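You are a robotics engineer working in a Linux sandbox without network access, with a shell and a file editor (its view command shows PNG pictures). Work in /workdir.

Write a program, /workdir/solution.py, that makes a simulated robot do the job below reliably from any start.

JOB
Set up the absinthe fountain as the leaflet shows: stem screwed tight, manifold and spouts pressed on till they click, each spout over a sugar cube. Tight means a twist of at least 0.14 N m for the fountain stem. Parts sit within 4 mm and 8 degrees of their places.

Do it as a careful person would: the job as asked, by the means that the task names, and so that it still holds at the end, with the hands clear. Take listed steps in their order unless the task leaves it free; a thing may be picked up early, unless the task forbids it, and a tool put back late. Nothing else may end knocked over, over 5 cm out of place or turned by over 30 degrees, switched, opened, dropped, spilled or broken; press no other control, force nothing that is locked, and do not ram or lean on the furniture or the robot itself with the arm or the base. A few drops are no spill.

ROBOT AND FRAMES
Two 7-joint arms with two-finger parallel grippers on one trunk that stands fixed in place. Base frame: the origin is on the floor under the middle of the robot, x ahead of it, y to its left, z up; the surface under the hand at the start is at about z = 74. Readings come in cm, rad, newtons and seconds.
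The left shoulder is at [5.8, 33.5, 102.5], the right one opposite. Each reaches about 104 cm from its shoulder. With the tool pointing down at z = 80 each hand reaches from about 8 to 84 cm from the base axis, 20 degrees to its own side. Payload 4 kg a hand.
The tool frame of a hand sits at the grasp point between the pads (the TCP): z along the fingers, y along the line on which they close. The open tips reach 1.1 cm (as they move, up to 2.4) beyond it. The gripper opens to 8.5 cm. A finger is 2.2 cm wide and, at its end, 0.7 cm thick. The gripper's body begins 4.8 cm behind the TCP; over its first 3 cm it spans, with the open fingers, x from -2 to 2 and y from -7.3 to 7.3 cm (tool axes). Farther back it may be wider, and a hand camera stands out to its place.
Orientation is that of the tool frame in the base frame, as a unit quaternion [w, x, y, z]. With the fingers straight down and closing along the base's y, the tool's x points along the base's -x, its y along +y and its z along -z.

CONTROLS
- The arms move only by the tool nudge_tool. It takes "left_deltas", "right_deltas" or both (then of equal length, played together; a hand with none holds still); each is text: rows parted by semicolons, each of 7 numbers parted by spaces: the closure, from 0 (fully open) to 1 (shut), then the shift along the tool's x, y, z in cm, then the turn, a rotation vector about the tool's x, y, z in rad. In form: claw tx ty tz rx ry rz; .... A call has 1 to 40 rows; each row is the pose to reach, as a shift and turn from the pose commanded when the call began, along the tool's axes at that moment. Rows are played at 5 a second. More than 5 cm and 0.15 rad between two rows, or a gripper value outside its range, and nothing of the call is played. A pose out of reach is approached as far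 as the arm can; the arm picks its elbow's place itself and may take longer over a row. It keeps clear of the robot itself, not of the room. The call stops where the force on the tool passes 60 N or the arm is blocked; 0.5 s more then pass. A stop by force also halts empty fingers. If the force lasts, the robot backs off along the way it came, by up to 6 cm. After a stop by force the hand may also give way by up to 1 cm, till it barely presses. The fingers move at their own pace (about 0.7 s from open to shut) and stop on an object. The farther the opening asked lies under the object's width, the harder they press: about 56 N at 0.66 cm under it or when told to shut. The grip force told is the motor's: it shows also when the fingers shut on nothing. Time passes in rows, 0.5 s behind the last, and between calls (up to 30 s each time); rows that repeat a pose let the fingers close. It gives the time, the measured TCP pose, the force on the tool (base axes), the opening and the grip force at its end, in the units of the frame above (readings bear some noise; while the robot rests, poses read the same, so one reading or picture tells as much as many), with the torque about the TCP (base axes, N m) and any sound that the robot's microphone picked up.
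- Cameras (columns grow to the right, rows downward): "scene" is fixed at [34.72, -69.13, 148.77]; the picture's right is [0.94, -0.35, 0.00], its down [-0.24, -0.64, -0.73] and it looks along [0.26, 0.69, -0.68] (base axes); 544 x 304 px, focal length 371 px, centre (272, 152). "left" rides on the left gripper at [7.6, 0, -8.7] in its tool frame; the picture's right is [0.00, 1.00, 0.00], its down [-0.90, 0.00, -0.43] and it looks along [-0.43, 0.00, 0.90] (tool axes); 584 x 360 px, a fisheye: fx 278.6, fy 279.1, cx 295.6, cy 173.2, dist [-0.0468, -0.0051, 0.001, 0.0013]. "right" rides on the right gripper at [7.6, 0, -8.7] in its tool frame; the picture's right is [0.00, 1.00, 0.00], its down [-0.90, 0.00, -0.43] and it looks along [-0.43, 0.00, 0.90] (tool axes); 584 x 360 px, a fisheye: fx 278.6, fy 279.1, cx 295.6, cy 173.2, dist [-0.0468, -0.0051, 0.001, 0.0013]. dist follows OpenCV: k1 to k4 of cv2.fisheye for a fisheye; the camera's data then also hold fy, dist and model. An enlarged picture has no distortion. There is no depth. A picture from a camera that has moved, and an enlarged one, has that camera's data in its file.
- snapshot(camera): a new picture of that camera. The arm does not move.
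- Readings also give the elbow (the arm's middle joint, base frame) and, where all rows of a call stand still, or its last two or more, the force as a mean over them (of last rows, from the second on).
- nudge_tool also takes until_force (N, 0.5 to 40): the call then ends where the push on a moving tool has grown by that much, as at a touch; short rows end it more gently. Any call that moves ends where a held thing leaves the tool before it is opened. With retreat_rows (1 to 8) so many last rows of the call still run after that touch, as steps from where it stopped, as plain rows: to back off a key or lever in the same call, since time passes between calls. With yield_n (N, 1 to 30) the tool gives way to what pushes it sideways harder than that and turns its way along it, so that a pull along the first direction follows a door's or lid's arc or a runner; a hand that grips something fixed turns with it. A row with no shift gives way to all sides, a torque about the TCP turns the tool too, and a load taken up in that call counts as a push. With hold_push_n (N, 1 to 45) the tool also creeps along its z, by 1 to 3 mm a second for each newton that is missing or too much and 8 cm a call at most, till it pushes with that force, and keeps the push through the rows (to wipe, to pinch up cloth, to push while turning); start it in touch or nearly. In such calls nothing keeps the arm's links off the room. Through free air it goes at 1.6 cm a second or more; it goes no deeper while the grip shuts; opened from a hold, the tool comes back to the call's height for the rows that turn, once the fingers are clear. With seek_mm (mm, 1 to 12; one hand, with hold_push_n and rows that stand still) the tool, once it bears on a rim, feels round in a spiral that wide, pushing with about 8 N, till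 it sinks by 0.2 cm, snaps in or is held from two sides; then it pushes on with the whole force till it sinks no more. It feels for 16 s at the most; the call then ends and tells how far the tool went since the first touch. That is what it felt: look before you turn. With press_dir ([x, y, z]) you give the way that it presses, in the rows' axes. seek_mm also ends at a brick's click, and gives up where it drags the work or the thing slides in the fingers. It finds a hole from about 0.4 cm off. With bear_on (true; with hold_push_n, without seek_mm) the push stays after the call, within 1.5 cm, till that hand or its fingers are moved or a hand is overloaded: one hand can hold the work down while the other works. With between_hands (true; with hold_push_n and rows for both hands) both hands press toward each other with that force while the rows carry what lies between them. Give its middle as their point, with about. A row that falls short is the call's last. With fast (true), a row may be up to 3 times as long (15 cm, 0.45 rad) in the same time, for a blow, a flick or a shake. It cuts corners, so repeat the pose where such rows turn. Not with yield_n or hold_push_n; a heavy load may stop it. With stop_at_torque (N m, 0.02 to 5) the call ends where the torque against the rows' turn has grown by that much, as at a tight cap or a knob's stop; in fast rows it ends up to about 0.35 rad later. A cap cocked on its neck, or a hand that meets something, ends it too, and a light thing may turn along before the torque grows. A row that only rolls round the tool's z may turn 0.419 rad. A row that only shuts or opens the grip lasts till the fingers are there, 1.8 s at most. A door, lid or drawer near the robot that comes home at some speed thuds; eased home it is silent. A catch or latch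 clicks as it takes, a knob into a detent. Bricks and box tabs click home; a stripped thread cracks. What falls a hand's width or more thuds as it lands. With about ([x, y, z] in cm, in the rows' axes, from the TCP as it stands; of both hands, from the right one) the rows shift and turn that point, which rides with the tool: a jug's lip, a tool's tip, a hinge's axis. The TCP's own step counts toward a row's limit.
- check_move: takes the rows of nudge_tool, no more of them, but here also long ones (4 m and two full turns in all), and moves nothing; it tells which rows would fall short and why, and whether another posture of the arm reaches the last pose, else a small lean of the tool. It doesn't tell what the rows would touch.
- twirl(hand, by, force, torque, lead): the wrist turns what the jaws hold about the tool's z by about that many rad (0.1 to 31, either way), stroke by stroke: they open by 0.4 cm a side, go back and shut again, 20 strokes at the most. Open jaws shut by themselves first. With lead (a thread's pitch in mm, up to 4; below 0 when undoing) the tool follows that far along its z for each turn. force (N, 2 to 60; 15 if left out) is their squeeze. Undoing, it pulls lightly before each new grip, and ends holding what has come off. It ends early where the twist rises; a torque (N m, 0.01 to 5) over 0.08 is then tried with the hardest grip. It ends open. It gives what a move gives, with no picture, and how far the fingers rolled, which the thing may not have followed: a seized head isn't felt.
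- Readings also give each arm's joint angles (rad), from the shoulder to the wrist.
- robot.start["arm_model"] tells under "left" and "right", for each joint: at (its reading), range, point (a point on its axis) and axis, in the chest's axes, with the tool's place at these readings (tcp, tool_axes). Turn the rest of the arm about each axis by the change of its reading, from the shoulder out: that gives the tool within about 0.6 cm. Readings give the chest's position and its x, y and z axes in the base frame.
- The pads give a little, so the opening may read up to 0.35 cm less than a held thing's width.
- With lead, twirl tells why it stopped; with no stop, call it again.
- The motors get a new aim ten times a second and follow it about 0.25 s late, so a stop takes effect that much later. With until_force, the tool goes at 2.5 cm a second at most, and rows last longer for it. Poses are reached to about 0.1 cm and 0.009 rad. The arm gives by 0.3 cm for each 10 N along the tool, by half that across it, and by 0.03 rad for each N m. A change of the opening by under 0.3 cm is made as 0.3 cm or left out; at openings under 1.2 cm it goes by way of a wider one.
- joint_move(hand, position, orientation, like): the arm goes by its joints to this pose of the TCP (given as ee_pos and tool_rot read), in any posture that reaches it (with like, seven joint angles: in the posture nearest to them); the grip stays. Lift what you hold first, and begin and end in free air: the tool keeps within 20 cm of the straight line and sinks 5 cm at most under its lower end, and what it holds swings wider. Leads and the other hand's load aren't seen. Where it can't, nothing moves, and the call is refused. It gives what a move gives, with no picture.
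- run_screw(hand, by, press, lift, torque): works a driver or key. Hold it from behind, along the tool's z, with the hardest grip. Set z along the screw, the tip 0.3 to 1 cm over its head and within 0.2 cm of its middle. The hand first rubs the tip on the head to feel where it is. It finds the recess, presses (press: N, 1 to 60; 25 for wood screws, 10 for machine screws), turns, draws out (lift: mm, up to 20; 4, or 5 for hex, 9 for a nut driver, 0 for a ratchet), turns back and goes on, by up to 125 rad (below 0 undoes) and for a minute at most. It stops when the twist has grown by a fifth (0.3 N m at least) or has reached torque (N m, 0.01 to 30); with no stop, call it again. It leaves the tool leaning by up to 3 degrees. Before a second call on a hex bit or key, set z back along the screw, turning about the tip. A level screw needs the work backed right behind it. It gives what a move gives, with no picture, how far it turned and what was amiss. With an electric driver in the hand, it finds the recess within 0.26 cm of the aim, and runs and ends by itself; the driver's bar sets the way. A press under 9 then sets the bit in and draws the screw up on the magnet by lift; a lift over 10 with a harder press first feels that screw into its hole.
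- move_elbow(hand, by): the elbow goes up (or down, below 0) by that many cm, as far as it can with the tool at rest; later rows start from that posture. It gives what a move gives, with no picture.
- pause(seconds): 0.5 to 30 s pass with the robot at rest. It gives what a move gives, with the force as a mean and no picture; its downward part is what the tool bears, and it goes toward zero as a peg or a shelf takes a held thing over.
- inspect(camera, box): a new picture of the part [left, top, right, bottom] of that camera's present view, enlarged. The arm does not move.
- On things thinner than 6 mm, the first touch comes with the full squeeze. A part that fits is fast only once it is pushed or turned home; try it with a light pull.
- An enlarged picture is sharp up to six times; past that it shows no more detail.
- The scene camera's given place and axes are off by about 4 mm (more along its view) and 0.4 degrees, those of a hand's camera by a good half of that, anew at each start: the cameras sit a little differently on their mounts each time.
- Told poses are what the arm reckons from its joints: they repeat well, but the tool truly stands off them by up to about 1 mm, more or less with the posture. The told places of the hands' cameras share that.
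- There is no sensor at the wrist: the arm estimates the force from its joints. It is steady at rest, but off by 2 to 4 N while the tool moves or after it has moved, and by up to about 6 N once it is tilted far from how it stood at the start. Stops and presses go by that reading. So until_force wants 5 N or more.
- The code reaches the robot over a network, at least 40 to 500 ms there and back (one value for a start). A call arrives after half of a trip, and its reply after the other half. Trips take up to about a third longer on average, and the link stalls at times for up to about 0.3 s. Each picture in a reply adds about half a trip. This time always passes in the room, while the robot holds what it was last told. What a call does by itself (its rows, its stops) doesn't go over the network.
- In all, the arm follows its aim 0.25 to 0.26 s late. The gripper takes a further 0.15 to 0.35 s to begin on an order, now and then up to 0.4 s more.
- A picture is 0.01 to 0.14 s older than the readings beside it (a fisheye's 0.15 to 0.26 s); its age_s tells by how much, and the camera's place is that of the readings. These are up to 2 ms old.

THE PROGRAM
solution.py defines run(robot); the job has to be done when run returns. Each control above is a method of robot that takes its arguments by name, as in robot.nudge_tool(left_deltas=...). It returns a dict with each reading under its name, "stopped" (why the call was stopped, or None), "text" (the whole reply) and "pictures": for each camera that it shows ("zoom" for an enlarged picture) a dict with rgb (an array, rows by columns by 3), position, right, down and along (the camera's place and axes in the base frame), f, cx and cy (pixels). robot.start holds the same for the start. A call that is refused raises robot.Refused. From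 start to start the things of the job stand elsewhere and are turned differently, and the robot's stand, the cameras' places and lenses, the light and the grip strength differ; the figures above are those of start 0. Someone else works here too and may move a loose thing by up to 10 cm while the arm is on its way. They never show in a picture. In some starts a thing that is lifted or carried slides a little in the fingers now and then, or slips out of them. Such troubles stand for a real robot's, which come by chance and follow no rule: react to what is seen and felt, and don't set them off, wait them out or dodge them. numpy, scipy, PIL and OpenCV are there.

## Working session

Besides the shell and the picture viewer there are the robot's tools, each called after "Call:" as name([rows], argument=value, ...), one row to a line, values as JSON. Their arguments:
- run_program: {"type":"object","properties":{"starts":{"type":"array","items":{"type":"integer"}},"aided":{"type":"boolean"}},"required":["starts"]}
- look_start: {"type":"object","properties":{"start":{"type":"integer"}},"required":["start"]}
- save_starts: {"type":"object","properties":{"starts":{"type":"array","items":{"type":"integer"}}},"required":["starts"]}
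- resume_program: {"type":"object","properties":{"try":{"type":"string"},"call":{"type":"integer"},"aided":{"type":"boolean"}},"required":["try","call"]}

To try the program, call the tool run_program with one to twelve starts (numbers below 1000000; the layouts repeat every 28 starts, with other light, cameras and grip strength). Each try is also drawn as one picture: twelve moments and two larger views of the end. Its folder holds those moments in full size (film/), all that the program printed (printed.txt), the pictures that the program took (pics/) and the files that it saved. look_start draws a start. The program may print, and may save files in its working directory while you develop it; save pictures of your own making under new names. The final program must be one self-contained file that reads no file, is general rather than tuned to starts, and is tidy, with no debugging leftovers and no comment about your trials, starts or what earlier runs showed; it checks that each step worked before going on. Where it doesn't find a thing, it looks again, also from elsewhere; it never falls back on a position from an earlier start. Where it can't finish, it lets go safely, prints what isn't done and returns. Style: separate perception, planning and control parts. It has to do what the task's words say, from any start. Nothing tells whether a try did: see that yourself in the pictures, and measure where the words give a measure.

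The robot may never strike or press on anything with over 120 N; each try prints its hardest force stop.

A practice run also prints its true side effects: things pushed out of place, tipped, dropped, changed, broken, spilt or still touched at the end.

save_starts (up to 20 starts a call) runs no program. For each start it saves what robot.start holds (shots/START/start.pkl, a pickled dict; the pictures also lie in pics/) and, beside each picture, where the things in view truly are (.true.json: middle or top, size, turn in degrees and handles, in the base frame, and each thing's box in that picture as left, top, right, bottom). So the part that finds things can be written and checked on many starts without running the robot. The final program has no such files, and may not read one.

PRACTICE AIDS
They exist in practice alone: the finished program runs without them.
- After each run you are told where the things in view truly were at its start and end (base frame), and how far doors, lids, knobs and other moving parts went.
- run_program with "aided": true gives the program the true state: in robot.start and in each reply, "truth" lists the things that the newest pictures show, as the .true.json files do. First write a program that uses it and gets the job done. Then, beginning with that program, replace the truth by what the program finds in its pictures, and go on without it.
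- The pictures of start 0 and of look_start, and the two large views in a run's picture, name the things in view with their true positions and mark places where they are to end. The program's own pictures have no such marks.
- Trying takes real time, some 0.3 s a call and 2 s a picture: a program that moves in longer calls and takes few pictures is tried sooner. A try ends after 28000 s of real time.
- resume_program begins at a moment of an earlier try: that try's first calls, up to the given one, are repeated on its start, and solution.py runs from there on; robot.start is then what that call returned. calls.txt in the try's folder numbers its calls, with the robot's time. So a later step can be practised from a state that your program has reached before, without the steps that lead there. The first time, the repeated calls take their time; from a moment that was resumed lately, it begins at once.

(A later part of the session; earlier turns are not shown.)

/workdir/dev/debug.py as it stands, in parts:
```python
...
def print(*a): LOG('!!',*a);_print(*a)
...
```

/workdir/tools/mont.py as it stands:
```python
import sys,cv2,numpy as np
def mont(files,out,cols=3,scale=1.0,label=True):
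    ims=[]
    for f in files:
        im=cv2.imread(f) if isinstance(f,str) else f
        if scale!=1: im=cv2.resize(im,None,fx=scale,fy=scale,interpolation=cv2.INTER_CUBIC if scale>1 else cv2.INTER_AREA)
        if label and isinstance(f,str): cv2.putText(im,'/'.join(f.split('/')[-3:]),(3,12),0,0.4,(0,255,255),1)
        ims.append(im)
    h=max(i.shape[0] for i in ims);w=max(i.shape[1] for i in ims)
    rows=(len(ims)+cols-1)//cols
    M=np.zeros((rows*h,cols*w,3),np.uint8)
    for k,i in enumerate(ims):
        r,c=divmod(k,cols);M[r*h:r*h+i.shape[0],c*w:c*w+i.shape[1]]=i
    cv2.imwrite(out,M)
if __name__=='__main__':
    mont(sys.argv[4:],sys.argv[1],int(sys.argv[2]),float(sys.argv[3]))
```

Call:
run_program(starts=[3,29,30,33,34,36], aided=true)

```text
start 3: the program ran to its end; ended at 1047 s after 501 calls; force stops 0; side effects: none; picture: runs/033_start3/film.png
truly, at the start (base frame, cm): fountain base middle [43.7, 10.5, 75.5], turned -1.0 degrees; absinthe glass middle [64.0, 16.6, 78.4], turned 123.0 degrees; sugar grille middle [52.2, 23.0, 74.8], turned 173.0 degrees; sugar cube middle [65.9, -8.5, 76.8], turned -96.0 degrees; absinthe glass middle [53.5, 50.0, 78.4], turned -34.0 degrees; sugar grille middle [54.7, 62.7, 74.8], turned 90.0 degrees; sugar cube middle [66.0, -12.3, 76.8], turned -82.0 degrees; drip spout middle [65.0, 7.6, 74.7], turned -32.0 degrees; drip spout middle [53.8, -5.5, 74.7], turned 119.0 degrees; rubber seal middle [62.3, -33.9, 75.5], turned 130.0 degrees; water globe middle [54.6, -18.0, 79.5], turned -180.0 degrees; fountain lid middle [41.0, -12.3, 76.0], turned -82.0 degrees; fountain stem middle [57.7, 36.5, 75.6], turned 66.0 degrees; manifold middle [76.5, -18.5, 76.5], turned 77.0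 degrees; spout block middle [64.8, -10.5, 75.0], turned -89.0 degrees
truly, at the end (base frame, cm): fountain base middle [43.7, 10.4, 75.5], turned -1.0 degrees; absinthe glass middle [53.6, 10.1, 79.6], turned 108.0 degrees; sugar grille middle [53.6, 10.0, 84.1], turned 158.0 degrees; sugar cube middle [53.7, 9.9, 84.8], turned 179.0 degrees; absinthe glass middle [34.0, 10.7, 79.6], turned -94.0 degrees; sugar grille middle [34.1, 10.7, 84.1], turned 29.0 degrees; sugar cube middle [34.1, 10.6, 84.8], turned -1.0 degrees; drip spout middle [50.2, 10.3, 90.0], turned -1.0 degrees; drip spout middle [37.2, 10.5, 90.0], turned 179.0 degrees; rubber seal middle [43.7, 10.5, 90.9], turned 177.0 degrees; water globe middle [43.7, 10.4, 96.1], turned -151.0 degrees; fountain lid middle [43.8, 10.4, 102.9], turned -69.0 degrees; fountain stem middle [43.7, 10.4, 82.0], turned 121.0 degrees; manifold middle [43.7, 10.4, 89.3], turned 179.0 degrees; violet bottle middle [59.0, -67.5, 81.0], turned -60.0 degrees

start 29: the program ran to its end; ended at 1251 s after 562 calls; force stops 0; side effects: none; picture: runs/033_start29/film.png
truly, at the start (base frame, cm): fountain base middle [54.4, 6.9, 75.5], turned -76.0 degrees; absinthe glass middle [68.9, 43.5, 78.4], turned -64.0 degrees; sugar grille middle [55.7, 35.8, 74.8], turned 144.0 degrees; sugar cube middle [70.8, -9.7, 76.8], turned -106.0 degrees; absinthe glass middle [37.0, 18.7, 78.4], turned -70.0 degrees; sugar grille middle [45.5, 33.2, 74.8], turned 100.0 degrees; sugar cube middle [70.2, -13.4, 76.8], turned -92.0 degrees; drip spout middle [38.1, -36.8, 74.7], turned -89.0 degrees; drip spout middle [79.6, -25.5, 74.7], turned -63.0 degrees; rubber seal middle [40.0, -8.8, 75.5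], turned 74.0 degrees; water globe middle [62.1, -43.1, 79.5], turned 165.0 degrees; fountain lid middle [56.0, -24.5, 76.0], turned 48.0 degrees; fountain stem middle [70.6, 16.3, 75.6], turned -92.0 degrees; manifold middle [45.5, -23.3, 76.5], turned -95.0 degrees; spout block middle [69.3, -11.4, 75.0], turned -99.0 degrees
truly, at the end (base frame, cm): fountain base middle [54.4, 6.9, 75.5], turned -76.0 degrees; absinthe glass middle [56.8, -2.7, 79.6], turned -93.0 degrees; sugar grille middle [56.8, -2.7, 84.1], turned 112.0 degrees; sugar cube middle [52.0, 16.6, 84.8], turned -74.0 degrees; absinthe glass middle [52.1, 16.5, 79.6], turned -55.0 degrees; sugar grille middle [52.0, 16.5, 84.1], turned 86.0 degrees; sugar cube middle [56.7, -2.6, 84.8], turned -76.0 degrees; drip spout middle [56.0, 0.6, 90.0], turned -76.0 degrees; drip spout middle [52.8, 13.2, 90.0], turned 104.0 degrees; rubber seal middle [54.4, 6.9, 90.9], turned 102.0 degrees; water globe middle [54.4, 6.9, 96.1], turned -137.0 degrees; fountain lid middle [54.4, 6.9, 102.9], turned 62.0 degrees; fountain stem middle [54.4, 6.9, 82.0], turned 120.0 degrees; manifold middle [54.4, 6.9, 89.3], turned -76.0 degrees
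Setback: the left fingers did not close on the glass.
Setback: the spout has turned between the fingers.

start 30: the program ran to its end; ended at 1228 s after 547 calls; force stops 0; side effects: none; picture: runs/033_start30/film.png
truly, at the start (base frame, cm): fountain base middle [46.9, 18.4, 75.5], turned 5.0 degrees; absinthe glass middle [43.0, 36.5, 78.4], turned -150.0 degrees; sugar grille middle [75.9, 23.2, 74.8], turned -31.0 degrees; sugar cube middle [73.0, -5.6, 76.8], turned -97.0 degrees; absinthe glass middle [60.9, 63.2, 78.4], turned 105.0 degrees; sugar grille middle [55.5, 38.5, 74.8], turned 51.0 degrees; sugar cube middle [73.0, -9.4, 76.8], turned -83.0 degrees; drip spout middle [78.9, 0.4, 74.7], turned -104.0 degrees; drip spout middle [39.4, -7.3, 74.7], turned 111.0 degrees; rubber seal middle [49.9, -17.9, 75.5], turned -144.0 degrees; water globe middle [69.1, -30.7, 79.5], turned 30.0 degrees; fountain lid middle [46.1, -30.8, 76.0], turned -6.0 degrees; fountain stem middle [70.4, 9.4, 75.6], turned 107.0 degrees; manifold middle [57.3, -2.5, 76.5], turned -30.0 degrees; spout block middle [71.8, -7.5, 75.0], turned -90.0 degrees
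truly, at the end (base frame, cm): fountain base middle [46.9, 18.4, 75.5], turned 5.0 degrees; absinthe glass middle [56.7, 19.4, 79.6], turned -160.0 degrees; sugar grille middle [37.2, 17.6, 84.1], turned -40.0 degrees; sugar cube middle [56.8, 19.4, 84.8], turned -84.0 degrees; absinthe glass middle [37.1, 17.6, 79.6], turned 50.0 degrees; sugar grille middle [56.7, 19.3, 84.1], turned 41.0 degrees; sugar cube middle [37.2, 17.6, 84.8], turned 5.0 degrees; drip spout middle [40.4, 17.8, 90.0], turned -175.0 degrees; drip spout middle [53.3, 19.0, 90.0], turned 5.0 degrees; rubber seal middle [46.9, 18.4, 90.9], turned -126.0 degrees; water globe middle [47.0, 18.4, 96.1], turned 80.0 degrees; fountain lid middle [47.0, 18.4, 102.9], turned 29.0 degrees; fountain stem middle [46.9, 18.4, 82.0], turned 110.0 degrees; manifold middle [46.9, 18.4, 89.3], turned 6.0 degrees

start 33: the program ran to its end; ended at 1459 s after 667 calls; force stops 0; side effects: none; picture: runs/033_start33/film.png
truly, at the start (base frame, cm): fountain base middle [70.7, 15.0, 75.5], turned 82.0 degrees; absinthe glass middle [75.2, 47.8, 78.4], turned -43.0 degrees; sugar grille middle [58.4, -2.2, 74.8], turned 108.0 degrees; sugar cube middle [70.5, -13.5, 76.8], turned -82.0 degrees; absinthe glass middle [45.7, 22.9, 78.4], turned -152.0 degrees; sugar grille middle [73.4, 36.3, 74.8], turned 90.0 degrees; sugar cube middle [71.5, -17.1, 76.8], turned -68.0 degrees; drip spout middle [57.9, 6.4, 74.7], turned 26.0 degrees; drip spout middle [78.2, -14.9, 74.7], turned -77.0 degrees; rubber seal middle [63.9, -30.4, 75.5], turned -153.0 degrees; water globe middle [74.8, -32.3, 79.5], turned -19.0 degrees; fountain lid middle [39.5, -14.3, 76.0], turned -39.0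 degrees; fountain stem middle [47.3, 34.0, 75.6], turned -133.0 degrees; manifold middle [56.7, -14.4, 76.5], turned 29.0 degrees; spout block middle [69.8, -15.6, 75.0], turned -75.0 degrees
truly, at the end (base frame, cm): fountain base middle [70.7, 15.0, 75.5], turned 82.0 degrees; absinthe glass middle [72.1, 24.8, 79.6], turned -79.0 degrees; sugar grille middle [69.4, 5.4, 84.1], turned 115.0 degrees; sugar cube middle [72.3, 24.8, 84.8], turned -8.0 degrees; absinthe glass middle [69.4, 5.3, 79.6], turned -160.0 degrees; sugar grille middle [72.1, 24.8, 84.1], turned 82.0 degrees; sugar cube middle [69.5, 5.4, 84.8], turned -98.0 degrees; drip spout middle [71.5, 21.5, 90.0], turned 83.0 degrees; drip spout middle [69.9, 8.6, 90.0], turned -97.0 degrees; rubber seal middle [70.8, 15.0, 90.9], turned -163.0 degrees; water globe middle [70.7, 15.0, 96.1], turned 18.0 degrees; fountain lid middle [70.8, 14.9, 102.9], turned -2.0 degrees; fountain stem middle [70.7, 15.0, 82.0], turned -99.0 degrees; manifold middle [70.7, 15.0, 89.3], turned 83.0 degrees
Setback: the seal does not go into its place.

start 34: the program ran to its end; ended at 1173 s after 568 calls; force stops 0; side effects: none; picture: runs/033_start34/film.png
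truly, at the start (base frame, cm): fountain base middle [48.9, 14.3, 75.5], turned 2.0 degrees; absinthe glass middle [65.4, 26.4, 78.4], turned -155.0 degrees; sugar grille middle [50.7, 44.6, 74.8], turned -39.0 degrees; sugar cube middle [74.2, -2.3, 76.8], turned -91.0 degrees; absinthe glass middle [50.8, 58.0, 78.4], turned 119.0 degrees; sugar grille middle [73.3, 45.3, 74.8], turned -26.0 degrees; sugar cube middle [74.6, -6.1, 76.8], turned -77.0 degrees; drip spout middle [76.1, 28.8, 74.7], turned -115.0 degrees; drip spout middle [72.5, 10.3, 74.7], turned -19.0 degrees; rubber seal middle [38.4, -12.1, 75.5], turned -142.0 degrees; water globe middle [60.7, -13.4, 79.5], turned -97.0 degrees; fountain lid middle [73.4, -34.1, 76.0], turned -109.0 degrees; fountain stem middle [57.1, 2.5, 75.6], turned -166.0 degrees; manifold middle [56.8, -26.1, 76.5], turned -98.0 degrees; spout block middle [73.2, -4.3, 75.0], turned -84.0 degrees
truly, at the end (base frame, cm): fountain base middle [48.9, 14.3, 75.5], turned 2.0 degrees; absinthe glass middle [58.7, 14.7, 79.6], turned -168.0 degrees; sugar grille middle [58.7, 14.7, 84.1], turned -67.0 degrees; sugar cube middle [58.7, 14.8, 84.8], turned -88.0 degrees; absinthe glass middle [39.2, 14.1, 79.6], turned 61.0 degrees; sugar grille middle [39.3, 14.1, 84.1], turned -70.0 degrees; sugar cube middle [39.3, 14.1, 84.8], turned 2.0 degrees; drip spout middle [42.5, 14.1, 90.0], turned -177.0 degrees; drip spout middle [55.4, 14.5, 90.0], turned 2.0 degrees; rubber seal middle [49.0, 14.3, 90.9], turned -104.0 degrees; water globe middle [49.0, 14.3, 96.1], turned -65.0 degrees; fountain stem middle [48.9, 14.3, 82.0], turned -85.0 degrees; manifold middle [48.9, 14.3, 89.3], turned 1.0 degrees
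Setback: the left fingers did not close on the seal.
Setback: the right hand did not get where it should.

start 36: the program ran to its end; ended at 566 s after 247 calls; force stops 0; side effects: none; picture: runs/033_start36/film.png
truly, at the start (base frame, cm): fountain base middle [43.6, 13.1, 75.5], turned 15.0 degrees; absinthe glass middle [66.3, 23.8, 78.4], turned -168.0 degrees; sugar grille middle [65.6, 9.2, 74.8], turned -146.0 degrees; sugar cube middle [68.4, -15.2, 76.8], turned -80.0 degrees; absinthe glass middle [59.4, 40.3, 78.4], turned 69.0 degrees; sugar grille middle [43.4, 29.8, 74.8], turned 134.0 degrees; sugar cube middle [69.4, -18.9, 76.8], turned -66.0 degrees; drip spout middle [52.6, -36.2, 74.7], turned -55.0 degrees; drip spout middle [52.9, -24.5, 74.7], turned -21.0 degrees; rubber seal middle [54.6, -13.0, 75.5], turned -85.0 degrees; water globe middle [81.9, -29.4, 79.5], turned -152.0 degrees; fountain lid middle [40.8, -19.7, 76.0], turned 67.0 degrees; fountain stem middle [58.8, -1.3, 75.6], turned -151.0 degrees; manifold middle [41.8, -6.1, 76.5], turned 145.0 degrees; spout block middle [67.7, -17.4, 75.0], turned -73.0 degrees; fountain leaflet middle [85.6, 4.7, 87.3], turned -92.0 degrees
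truly, at the end (base frame, cm): fountain base middle [43.6, 13.2, 75.5], turned 12.0 degrees; absinthe glass middle [53.1, 15.2, 79.6], turned -168.0 degrees; sugar grille middle [65.6, 9.2, 74.8], turned -146.0 degrees; sugar cube middle [68.4, -15.2, 76.8], turned -80.0 degrees; absinthe glass middle [59.4, 40.3, 78.4], turned 69.0 degrees; sugar grille middle [43.4, 29.8, 74.8], turned 134.0 degrees; sugar cube middle [69.4, -18.9, 76.8], turned -66.0 degrees; drip spout middle [52.6, -36.2, 74.7], turned -55.0 degrees; drip spout middle [52.9, -24.5, 74.7], turned -21.0 degrees; rubber seal middle [54.6, -13.0, 75.5], turned -85.0 degrees; water globe middle [73.9, -33.1, 79.5], turned -157.0 degrees; fountain lid middle [40.8, -19.7, 76.0], turned 67.0 degrees; fountain stem middle [43.6, 13.2, 82.0], turned -95.0 degrees; manifold middle [41.8, -6.1, 76.5], turned 145.0 degrees
Setback: the glass is not where it was.
Setback: the glass is not where it was.
Setback: the glass is not where it was.
Setback: the glass is not where it was.
Setback: the glass is not where it was.
Setback: the glass is not where it was.
Setback: the glass is not where it was.
Setback: the glass is not where it was.
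Setback: the glass is not where it was.
Setback: the glass is not where it was.
Not done: a glass is not in its place.
Not done: a grille is not in its place.
Not done: a grille is not in its place.
Not done: a cube is not in its place.
Not done: a cube is not in its place.
Not done: a manifold is not in its place.
Not done: a spout is not in its place.
Not done: a spout is not in its place.
Not done: a seal is not in its place.
Not done: a globe is not in its place.
Not done: a lid is not in its place.
```

```bash
cd /workdir; grep -n "found glass\|!!\|== plan\|sight/.* glass\|/sight glass" runs/033_start36/log.txt | cut -c1-210 | head -30; echo; tail -25 runs/033_start34/log.txt | cut -c1-220
```

```text
28:== found glass [('66.2 23.7 78.3', 0), ('82.4 -29.3 78.3', 0)]
52:== plan stem 58.8 -1.5 75.6 R0.0 w2.6 tilt 2 meet L0.0 w2.76 tilt 0 final 43.5 12.9 75.8
93:== plan glass 66.2 23.7 78.3 L0.0 w5.6 tilt 0 > L0.0 w5.6 tilt 0 final 52.9 15.7 75.2
96:#110    pick/sight glass s=0.65 (was 0.37) moved 0.05 0.09 0.00 0.0deg c=66.24 23.82 78.40 tilt=0.0 yaw=165.0 | TRUE d=-0.06 0.02 0.00 tilt=0 yaw=-168.0 z=[74.0, 82.8]
112:== plan glass 82.4 -29.3 78.3 R0.8 w5.6 tilt 15 > R0.8 w5.6 tilt 15 final 34.3 10.2 75.2
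116:#129    pick/sight glass s=0.02 (was 0.00) moved -0.98 -0.37 0.00 0.0deg c=81.39 -29.71 78.40 tilt=0.0 yaw=180.0 | TRUE d=28.29 -44.91 -1.20 tilt=0 yaw=-168.0 z=[75.2, 84.0]
117:!! Setback: the glass is not where it was.
124:== found glass [('74.0 -33.0 78.3', 0)]
125:== plan glass 74.0 -33.0 78.3 R0.2 w5.6 tilt 0 > R0.0 w5.6 tilt 0 final 34.3 10.2 75.2
128:#142    pick/sight glass s=0.28 (was 0.16) moved -0.47 -0.05 0.00 0.0deg c=73.56 -33.04 78.40 tilt=0.0 yaw=180.0 | TRUE d=20.46 -48.24 -1.20 tilt=0 yaw=-168.0 z=[75.2, 84.0]
129:!! Setback: the glass is not where it was.
136:== found glass [('74.1 -33.7 78.3', 0)]
137:== plan glass 74.1 -33.7 78.3 R0.7 w5.6 tilt 0 > R0.4 w5.6 tilt 0 final 34.3 10.2 75.2
140:#155    pick/sight glass s=0.29 (was 0.09) moved -0.62 0.74 0.00 0.0deg c=73.47 -33.01 78.40 tilt=0.0 yaw=180.0 | TRUE d=20.37 -48.21 -1.20 tilt=0 yaw=-168.0 z=[75.2, 84.0]
141:!! Setback: the glass is not where it was.
148:== found glass [('74.0 -33.6 78.3', 0)]
149:== plan glass 74.0 -33.6 78.3 R1.2 w5.6 tilt 15 > R1.2 w5.6 tilt 15 final 34.3 10.2 75.2
152:#168    pick/sight glass s=0.24 (was 0.11) moved -0.19 0.56 0.00 0.0deg c=73.83 -33.08 78.40 tilt=0.0 yaw=180.0 | TRUE d=20.73 -48.28 -1.20 tilt=0 yaw=-168.0 z=[75.2, 84.0]
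153:!! Setback: the glass is not where it was.
160:== found glass [('74.1 -33.7 78.3', 0)]
161:== plan glass 74.1 -33.7 78.3 R1.6 w5.6 tilt 30 > R1.8 w5.6 tilt 30 final 34.3 10.2 75.2
164:#181    pick/sight glass s=0.25 (was 0.11) moved -0.02 0.65 0.00 0.0deg c=74.11 -33.05 78.40 tilt=0.0 yaw=180.0 | TRUE d=21.01 -48.25 -1.20 tilt=0 yaw=-168.0 z=[75.2, 84.0]
165:!! Setback: the glass is not where it was.
172:== found glass [('73.7 -33.1 78.3', 0)]
173:== plan glass 73.7 -33.1 78.3 R1.7 w5.6 tilt 0 > R1.6 w5.6 tilt 0 final 34.3 10.2 75.2
176:#194    pick/sight glass s=0.29 (was 0.19) moved -0.40 -0.02 0.00 0.0deg c=73.31 -33.10 78.40 tilt=0.0 yaw=180.0 | TRUE d=20.21 -48.30 -1.20 tilt=0 yaw=-168.0 z=[75.2, 84.0]
177:!! Setback: the glass is not where it was.
184:== found glass [('73.8 -33.1 78.3', 0)]
185:== plan glass 73.8 -33.1 78.3 R2.0 w5.6 tilt 30 > R2.2 w5.6 tilt 30 final 34.3 10.2 75.2
188:#207    pick/sight glass s=0.20 (was 0.15) moved 0.12 -0.10 0.00 0.0deg c=73.90 -33.17 78.40 tilt=0.0 yaw=180.0 | TRUE d=20.80 -48.37 -1.20 tilt=0 yaw=-168.0 z=[75.2, 84.0]

#547 1114.5 r nudge until_force=6 p=48.58 13.85 105.69 F=0.5 0.9 0.8 g=1.79/41.4 
#548 1116.0 r nudge  p=48.61 13.84 105.47 F=0.6 1.2 -3.3 g=3.83/0.0 
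#549 1117.6 r nudge  p=47.13 12.33 113.22 F=-0.3 1.2 -2.5 g=3.83/0.0 
#550    look_over/sightings lid s=0.76 (was 0.56 0.76/0.77/0.76) moved 0.05 0.01 0.00 0.0deg c=48.88 14.29 102.90 tilt=0.0 yaw=2.0 | TRUE d=-0.02 0.09 -0.00 tilt=0 yaw=-63.0 z=[100.8, 104.9]
#551 1126.9 r joint  p=33.03 -46.01 106.03 F=-0.4 1.3 -2.0 g=3.83/0.1 
#552 1136.5 l joint  p=60.68 13.98 93.81 F=-0.1 1.2 1.3 g=2.89/0.1 
#553    look_over/sightings grille s=0.62 (was 0.39) moved 0.23 0.01 0.00 0.0deg c=58.72 14.75 84.15 tilt=0.0 yaw=2.0 | TRUE d=0.02 0.05 0.05 tilt=0 yaw=-67.0 z=[83.3, 85.0]
#553    look_over/sightings cube s=0.66 (was 0.58 0.66) moved 0.01 0.02 0.00 0.0deg c=58.73 14.77 84.85 tilt=0.0 yaw=2.0 | TRUE d=0.03 -0.03 0.05 tilt=0 yaw=-88.0 z=[84.0, 85.6]
#554 1139.2 l joint  p=51.58 12.49 117.63 F=0.3 0.3 -0.7 g=2.89/0.1 
#555 1142.2 l joint  p=35.80 15.95 115.84 F=0.0 0.9 0.0 g=2.89/0.1 
#556 1145.3 l joint  p=35.81 15.94 93.82 F=0.4 1.3 1.3 g=2.89/0.0 
#557    look_over/sightings grille s=0.54 (was 0.40) moved 0.14 0.02 0.00 0.0deg c=39.24 14.09 84.15 tilt=0.0 yaw=2.0 | TRUE d=-0.06 -0.01 0.05 tilt=0 yaw=-70.0 z=[83.3, 85.0]
#557    look_over/sightings cube s=0.55 (was 0.31 0.55) moved 0.04 0.03 0.00 0.5deg c=39.29 14.11 84.85 tilt=0.0 yaw=2.5 | TRUE d=-0.01 0.01 0.05 tilt=0 yaw=2.0 z=[84.0, 85.6]
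#558 1148.3 l joint  p=35.90 16.04 107.81 F=0.2 2.2 -1.9 g=2.89/0.1 
#559 1150.1 l joint  p=43.42 13.57 109.94 F=-1.2 0.9 -0.2 g=2.89/0.1 
#560 1152.0 l joint  p=49.85 12.53 111.68 F=-0.5 0.9 0.3 g=2.89/0.1 
#561 1154.1 l joint  p=54.64 12.66 113.13 F=-0.1 1.7 -0.8 g=2.89/0.1 
#562 1155.4 l joint  p=57.49 13.86 100.11 F=-0.2 1.0 1.5 g=2.89/0.0 
#563    look_over/sightings spout s=0.67 (was 0.39 0.67/0.68/0.68) moved 0.01 -0.12 0.00 0.2deg c=55.46 14.50 89.99 tilt=0.0 yaw=1.8 | TRUE d=0.06 0.00 -0.01 tilt=0 yaw=2.0 z=[88.1, 92.0]
#564 1159.1 l joint  p=45.21 14.32 123.64 F=1.1 1.2 -1.1 g=2.89/0.2 
#565 1161.0 l joint  p=39.04 15.99 122.14 F=-0.1 1.6 0.1 g=2.89/0.0 
#566 1163.9 l joint  p=39.10 15.92 100.13 F=-0.1 1.9 0.1 g=2.89/0.1 
#567    look_over/sightings spout s=0.65 (was 0.30 0.65/0.65/0.63) moved 0.05 -0.09 0.00 0.5deg c=42.40 14.10 89.99 tilt=0.0 yaw=-177.5 | TRUE d=-0.10 0.00 -0.01 tilt=0 yaw=-177.0 z=[88.1, 92.0]
#568 1173.3 l joint  p=33.04 46.04 106.01 F=0.4 1.4 -0.4 g=2.89/0.0 
== real 1139 calls 568
```

View /workdir/runs/033_start34/film.png

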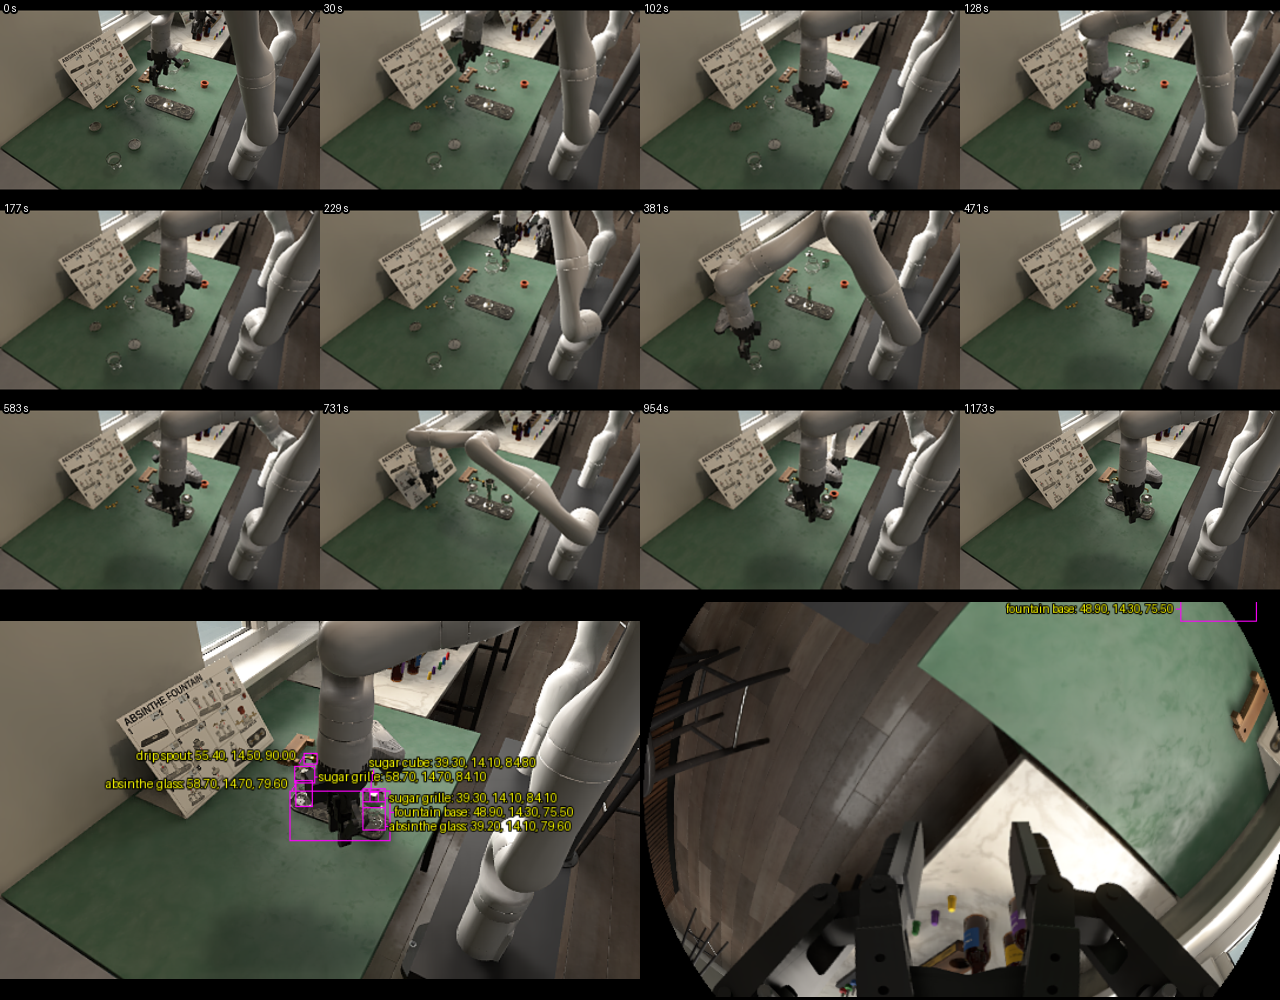

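```bash
cd /workdir && grep -n "== found" runs/033_start36/log.txt | cut -c1-150 | head -16; ls runs/033_start36 | head -5; ls runs/033_start36/pics | head -40 | tr '\n' ' '; cat tools/lib.py tools/data.py 2>/dev/null | head -70
```

```text
22:== found leaflet [('82.8 4.6 87.2', 0)]
23:== found base [('43.5 12.9 75.3', 0)]
24:== found block [('68.2 -17.4 75.0', 0)]
25:== found seal [('55.0 -13.0 75.5', 0)]
26:== found spout [('53.0 -36.3 74.8', 90), ('53.3 -24.4 74.8', 90)]
27:== found globe [('59.6 40.4 79.4', 0)]
28:== found glass [('66.2 23.7 78.3', 0), ('82.4 -29.3 78.3', 0)]
29:== found stem [('58.8 -1.5 75.6', 92)]
30:== found manifold [('42.2 -6.1 76.5', 0)]
31:== found grille [('43.4 29.7 74.8', 0), ('65.7 9.1 74.8', 0)]
32:== found lid [('41.2 -19.9 76.0', 0)]
33:== found cube [('68.7 -15.4 76.8', 0), ('69.8 -19.1 76.8', 0)]
124:== found glass [('74.0 -33.0 78.3', 0)]
136:== found glass [('74.1 -33.7 78.3', 0)]
148:== found glass [('74.0 -33.6 78.3', 0)]
160:== found glass [('74.1 -33.7 78.3', 0)]
calls.txt
film
film.png
log.txt
pics
000_left.json 000_left.png 000_right.json 000_right.png 000_scene.json 000_scene.png 009_left.json 009_left.png 011_left.json 011_left.png 014_left.json 014_left.png 017_left.json 017_left.png 020_left.json 020_left.png 022_left.json 022_left.png 027_right.json 027_right.png 029_right.json 029_right.png 032_right.json 032_right.png 035_right.json 035_right.png 039_right.json 039_right.png 041_right.json 041_right.png 045_zoom.json 045_zoom.png 048_zoom.json 048_zoom.png 050_zoom.json 050_zoom.png 053_zoom.json 053_zoom.png 055_zoom.json 055_zoom.png import sys,time;sys.path[:0]=['/workdir/tools']
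from data import *
from mont import mont
for _f in ('00_head','10_shapes','20_see','30_plan','35_grasps'): exec(compile(open(f'/workdir/src/{_f}.py').read(),f'/workdir/src/{_f}.py','exec'))
np.set_printoptions(precision=2,suppress=True,linewidth=200)
KINDS={k.name:k for k in (BASE,STEM,GLASS,GRILLE,CUBE,MANIFOLD,SPOUT,SEAL,GLOBE,LID,BLOCK,LEAFLET)}
def true_pose(t):
    k=KINDS[SHORT[t['name']]];z=76 if k is CUBE else TABLE
    return k,shift(*t['centre'][:2],z)@turn(z=np.radians(t['yaw']))@k.rests[0]
def view_of(r,err=np.eye(4)): return View(r['pic'],r['tool'],err,apply(r['tool'],finger_shells(r['gap'])))
def draw(view,kind,pose,im=None,scale=1,col=(0,0,255)):
    if im is None:
        im=view.rgb[:,:,::-1].copy();im[~view.valid]//=2
        if scale!=1: im=cv2.resize(im,None,fx=scale,fy=scale,interpolation=cv2.INTER_CUBIC)
    P,T,W=kind.edges(pose,view.eye)
    for u,w in zip((view.project(P)+0.5)*scale-0.5,W): cv2.circle(im,(int(u[0]*16),int(u[1]*16)),14,col if w>0.6 else (255,128,0),-1,cv2.LINE_AA,4)
    return im
def doubt_of(k,s=0.35,a=0.08): return [s,s,0,0,0,a if k.period or abs(k.rests[0][2,2])<0.9 else 0]
def fits(name):
    for o in pickle.load(open('/workdir/tmp/fits.pkl','rb')):
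        if o['kind']==name:
            o['r']['pic']['rgb']=cv2.imdecode(o['r']['pic']['rgb'],1);o['v']=view_of(o['r'],o['E']);yield o
def recs(run):
    R=pickle.load(open(glob.glob(f'/workdir/runs/{run}*')[-1]+'/rec.pkl','rb'))
    for r in R:
        v=View.__new__(View);v.__dict__.update(r['view']);v.rgb=cv2.imdecode(v.rgb,1);v.valid=cv2.imdecode(v.valid,0)>0;r['v']=v
    return R
def remask(v,gap):
    pic=dict(f=v.focal[0],cx=v.centre[0],cy=v.centre[1],rgb=v.rgb,right=v.pose[:3,0],down=v.pose[:3,1],along=v.pose[:3,2],position=v.pose[:3,3])
    return View(pic,v.tool,np.eye(4),apply(v.tool,finger_shells(gap)))
import pickle,glob,cv2,numpy as np
RUNS=sorted(glob.glob('/workdir/runs/02[01]_start*'),key=lambda s:int(s.split('start')[1])%28)
def load(run):
    d=pickle.load(open(run+'/data.pkl','rb'))
    for r in d['recs']: r['pic']['rgb']=cv2.imdecode(r['pic']['rgb'],1)
    return d
SHORT={'fountain base':'base','absinthe glass':'glass','sugar grille':'grille','sugar cube':'cube','drip spout':'spout','rubber seal':'seal','water globe':'globe','fountain lid':'lid','fountain stem':'stem','manifold':'manifold','spout block':'block','fountain leaflet':'leaflet'}
```

```bash
cd /workdir && python3 -c "import scipy,sys;print(scipy.__version__,sys.version)"; cat runs/033_start36/pics/009_left.json | tr -d ' \n' | cut -c1-400; echo; ls runs; head -c 600 runs/033_start36/calls.txt; ls runs/033_start36
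```

```text
1.16.1 3.13.15 (main, Aug  5 2026, 12:25:43) [GCC 15.3.0]
{"position":[43.25,48.84,113.51],"right":[0.4959,-0.8678,0.0289],"down":[-0.8452,-0.4747,0.2456],"along":[-0.1995,-0.1463,-0.9689],"f":278.6,"cx":295.6,"cy":173.2,"fy":279.1,"dist":[-0.0468,-0.0051,0.001,0.0013],"model":"fisheye","age_s":0.251}

002_start8
003_start8
004_start1
005_start1
006_start1
007_start1
008_start1
009_start1
010_start1
011_start1
012_start1
013_start1
014_start1
015_start1
016_start1
017_start1
018_start1
019_start1
020_start0
020_start2
021_start11
021_start13
021_start29
021_start3
021_start32
021_start34
021_start36
021_start38
021_start40
021_start5
021_start7
021_start9
022_start1
023_start1
024_start11
024_start2
024_start29
024_start5
025_start2
026_start2
027_start2
028_start2
029_start2
030_start2
031_start2
032_start0
032_start3
032_start32
032_start7
033_start29
033_start3
033_start30
033_start33
033_start34
033_start36
1 1.6 s nudge_tool
2 2.4 s nudge_tool
3 4.1 s nudge_tool
4 4.9 s nudge_tool
5 8.0 s joint_move
6 16.6 s joint_move
7 16.7 s snapshot
8 18.9 s joint_move
9 19.0 s snapshot
10 21.9 s joint_move
11 22.1 s snapshot
12 24.3 s joint_move
13 25.8 s joint_move
14 25.9 s snapshot
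15 29.6 s joint_move
16 29.7 s snapshot
17 31.9 s joint_move
18 32.0 s snapshot
19 40.0 s joint_move
20 48.6 s joint_move
21 48.7 s snapshot
22 50.8 s joint_move
23 51.0 s snapshot
24 53.8 s joint_move
25 53.9 s snapshot
26 55.3 s joint_move
27 57.1 s joint_move
28 57.3 s snapshot
29 58.8 s joint_move
30 60.0 s joint_move
31 6calls.txt
film
film.png
log.txt
pics
printed.txt
rec.pkl
solution.py
v0070.jpg
v0073.jpg
v0075.jpg
v0083.jpg
v0087.jpg
v0093.jpg
v0096.jpg
v0097.jpg
v0099.jpg
v0107.jpg
v0110.jpg
v0113.jpg
v0115.jpg
v0118.jpg
v0120.jpg
v0125.jpg
v0129.jpg
v0142.jpg
v0155.jpg
v0168.jpg
v0181.jpg
v0194.jpg
v0207.jpg
v0220.jpg
v0233.jpg
v0246.jpg
```

```bash
cd /workdir && tools/cl.py 033_start33 seal 200 | awk 'NR<=14 || NR%9==0' | cut -c1-150 | head -40
```

```text
== plan seal 64.2 -30.4 75.5 R1.6 w1.1 tilt 30 > R3.5 w1.1 tilt 30 final 70.7 15.0 89.4
364 pick/ seal .91(.41) mv -.16 -.10 .00 .0 t.0 |d .15 -.08 .00 t0 z74.0
367 pick/betw seal .89(.84) mv -.02 -.01 .00 .0 t.0 |d .13 -.08 .00 t0 z74.0
369 pick/betw seal .72(.44) mv .05 -.18 .00 .0 t.0 |d .18 -.16 -.10 t3 z73.9
374 sight_/ mani .63(.37) mv .14 -.10 .00 .9 t.0 |d .12 -.06 .05 t0 z86.8
376 insert/held seal .87(.52 .66/.87) mv -.04 .04 .20 5.6 t5.3 |d .17 -.05 .10 t3 z95.3
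378 r uf6 p 71.14 13.23 96.29 F -0.3 -0.2 0.9 g1.24/27.0 UNTIL
380 insert/held seal .85(.77 .85/.88) mv .02 -.01 .01 .0 t.1 |d .26 -.10 .15 t4 z92.1
382 r uf6 p 71.10 13.29 96.26 F 0.6 0.0 1.7 g1.24/26.7 UNTIL
384 insert/held seal .85(.60 .85/.86) mv .02 -.06 -.00 .0 t.3 |d .18 -.04 .11 t4 z92.1
386 r uf6 p 71.06 13.20 96.33 F 0.9 -0.5 1.9 g1.24/26.9 UNTIL
388 insert/held seal .85(.83 .85/.87) mv -.01 -.00 -.00 .0 t.3 |d .18 -.05 .06 t4 z92.1
390 r uf6 p 71.17 13.23 96.31 F 0.8 0.3 1.8 g1.24/26.4 UNTIL
392 insert/held seal .87(.82 .87/.88) mv .01 .01 .01 .0 t.4 |d .26 .01 .08 t4 z92.3
400 insert/held seal .88(.58 .85/.88) mv .03 .06 -.03 .6 t.7 |d .19 -.01 .09 t4 z92.1
418 r uf6 p 71.18 13.10 96.34 F 0.8 -0.7 0.1 g1.24/26.8 UNTIL
436 insert/held seal .85(.63 .85/.87) mv .04 -.00 .02 .0 t.6 |d .22 -.02 .17 t4 z92.2
454 r uf6 p 71.08 13.53 96.48 F 0.9 -0.7 1.6 g1.24/26.2 UNTIL
472 insert/held seal .88(.44 .80/.88) mv .08 .08 -.05 .3 t.2 |d .26 -.05 .10 t4 z92.1
490 r uf6 p 71.02 13.07 96.44 F 0.2 -0.1 1.7 g1.24/26.1 UNTIL
508 insert/held seal .87(.71 .81/.87) mv -.02 -.01 .09 .7 t.7 |d .16 -.03 .15 t5 z92.1
526 r uf6 p 71.19 13.44 96.41 F 0.6 -0.2 0.9 g1.24/26.1 UNTIL
550 pick/ seal .90(.39) mv -.28 -.03 .00 .0 t.0 |d .02 .07 .00 t0 z74.0
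572 l uf6 p 68.90 15.30 96.17 F -0.3 0.7 0.9 g1.11/24.1 UNTIL
582 l  p 68.75 15.40 94.68 F -1.9 0.9 15.4 g1.11/24.0 
598 l  p 71.11 14.95 94.97 F -1.5 0.5 19.4 g2.96/0.6 
```

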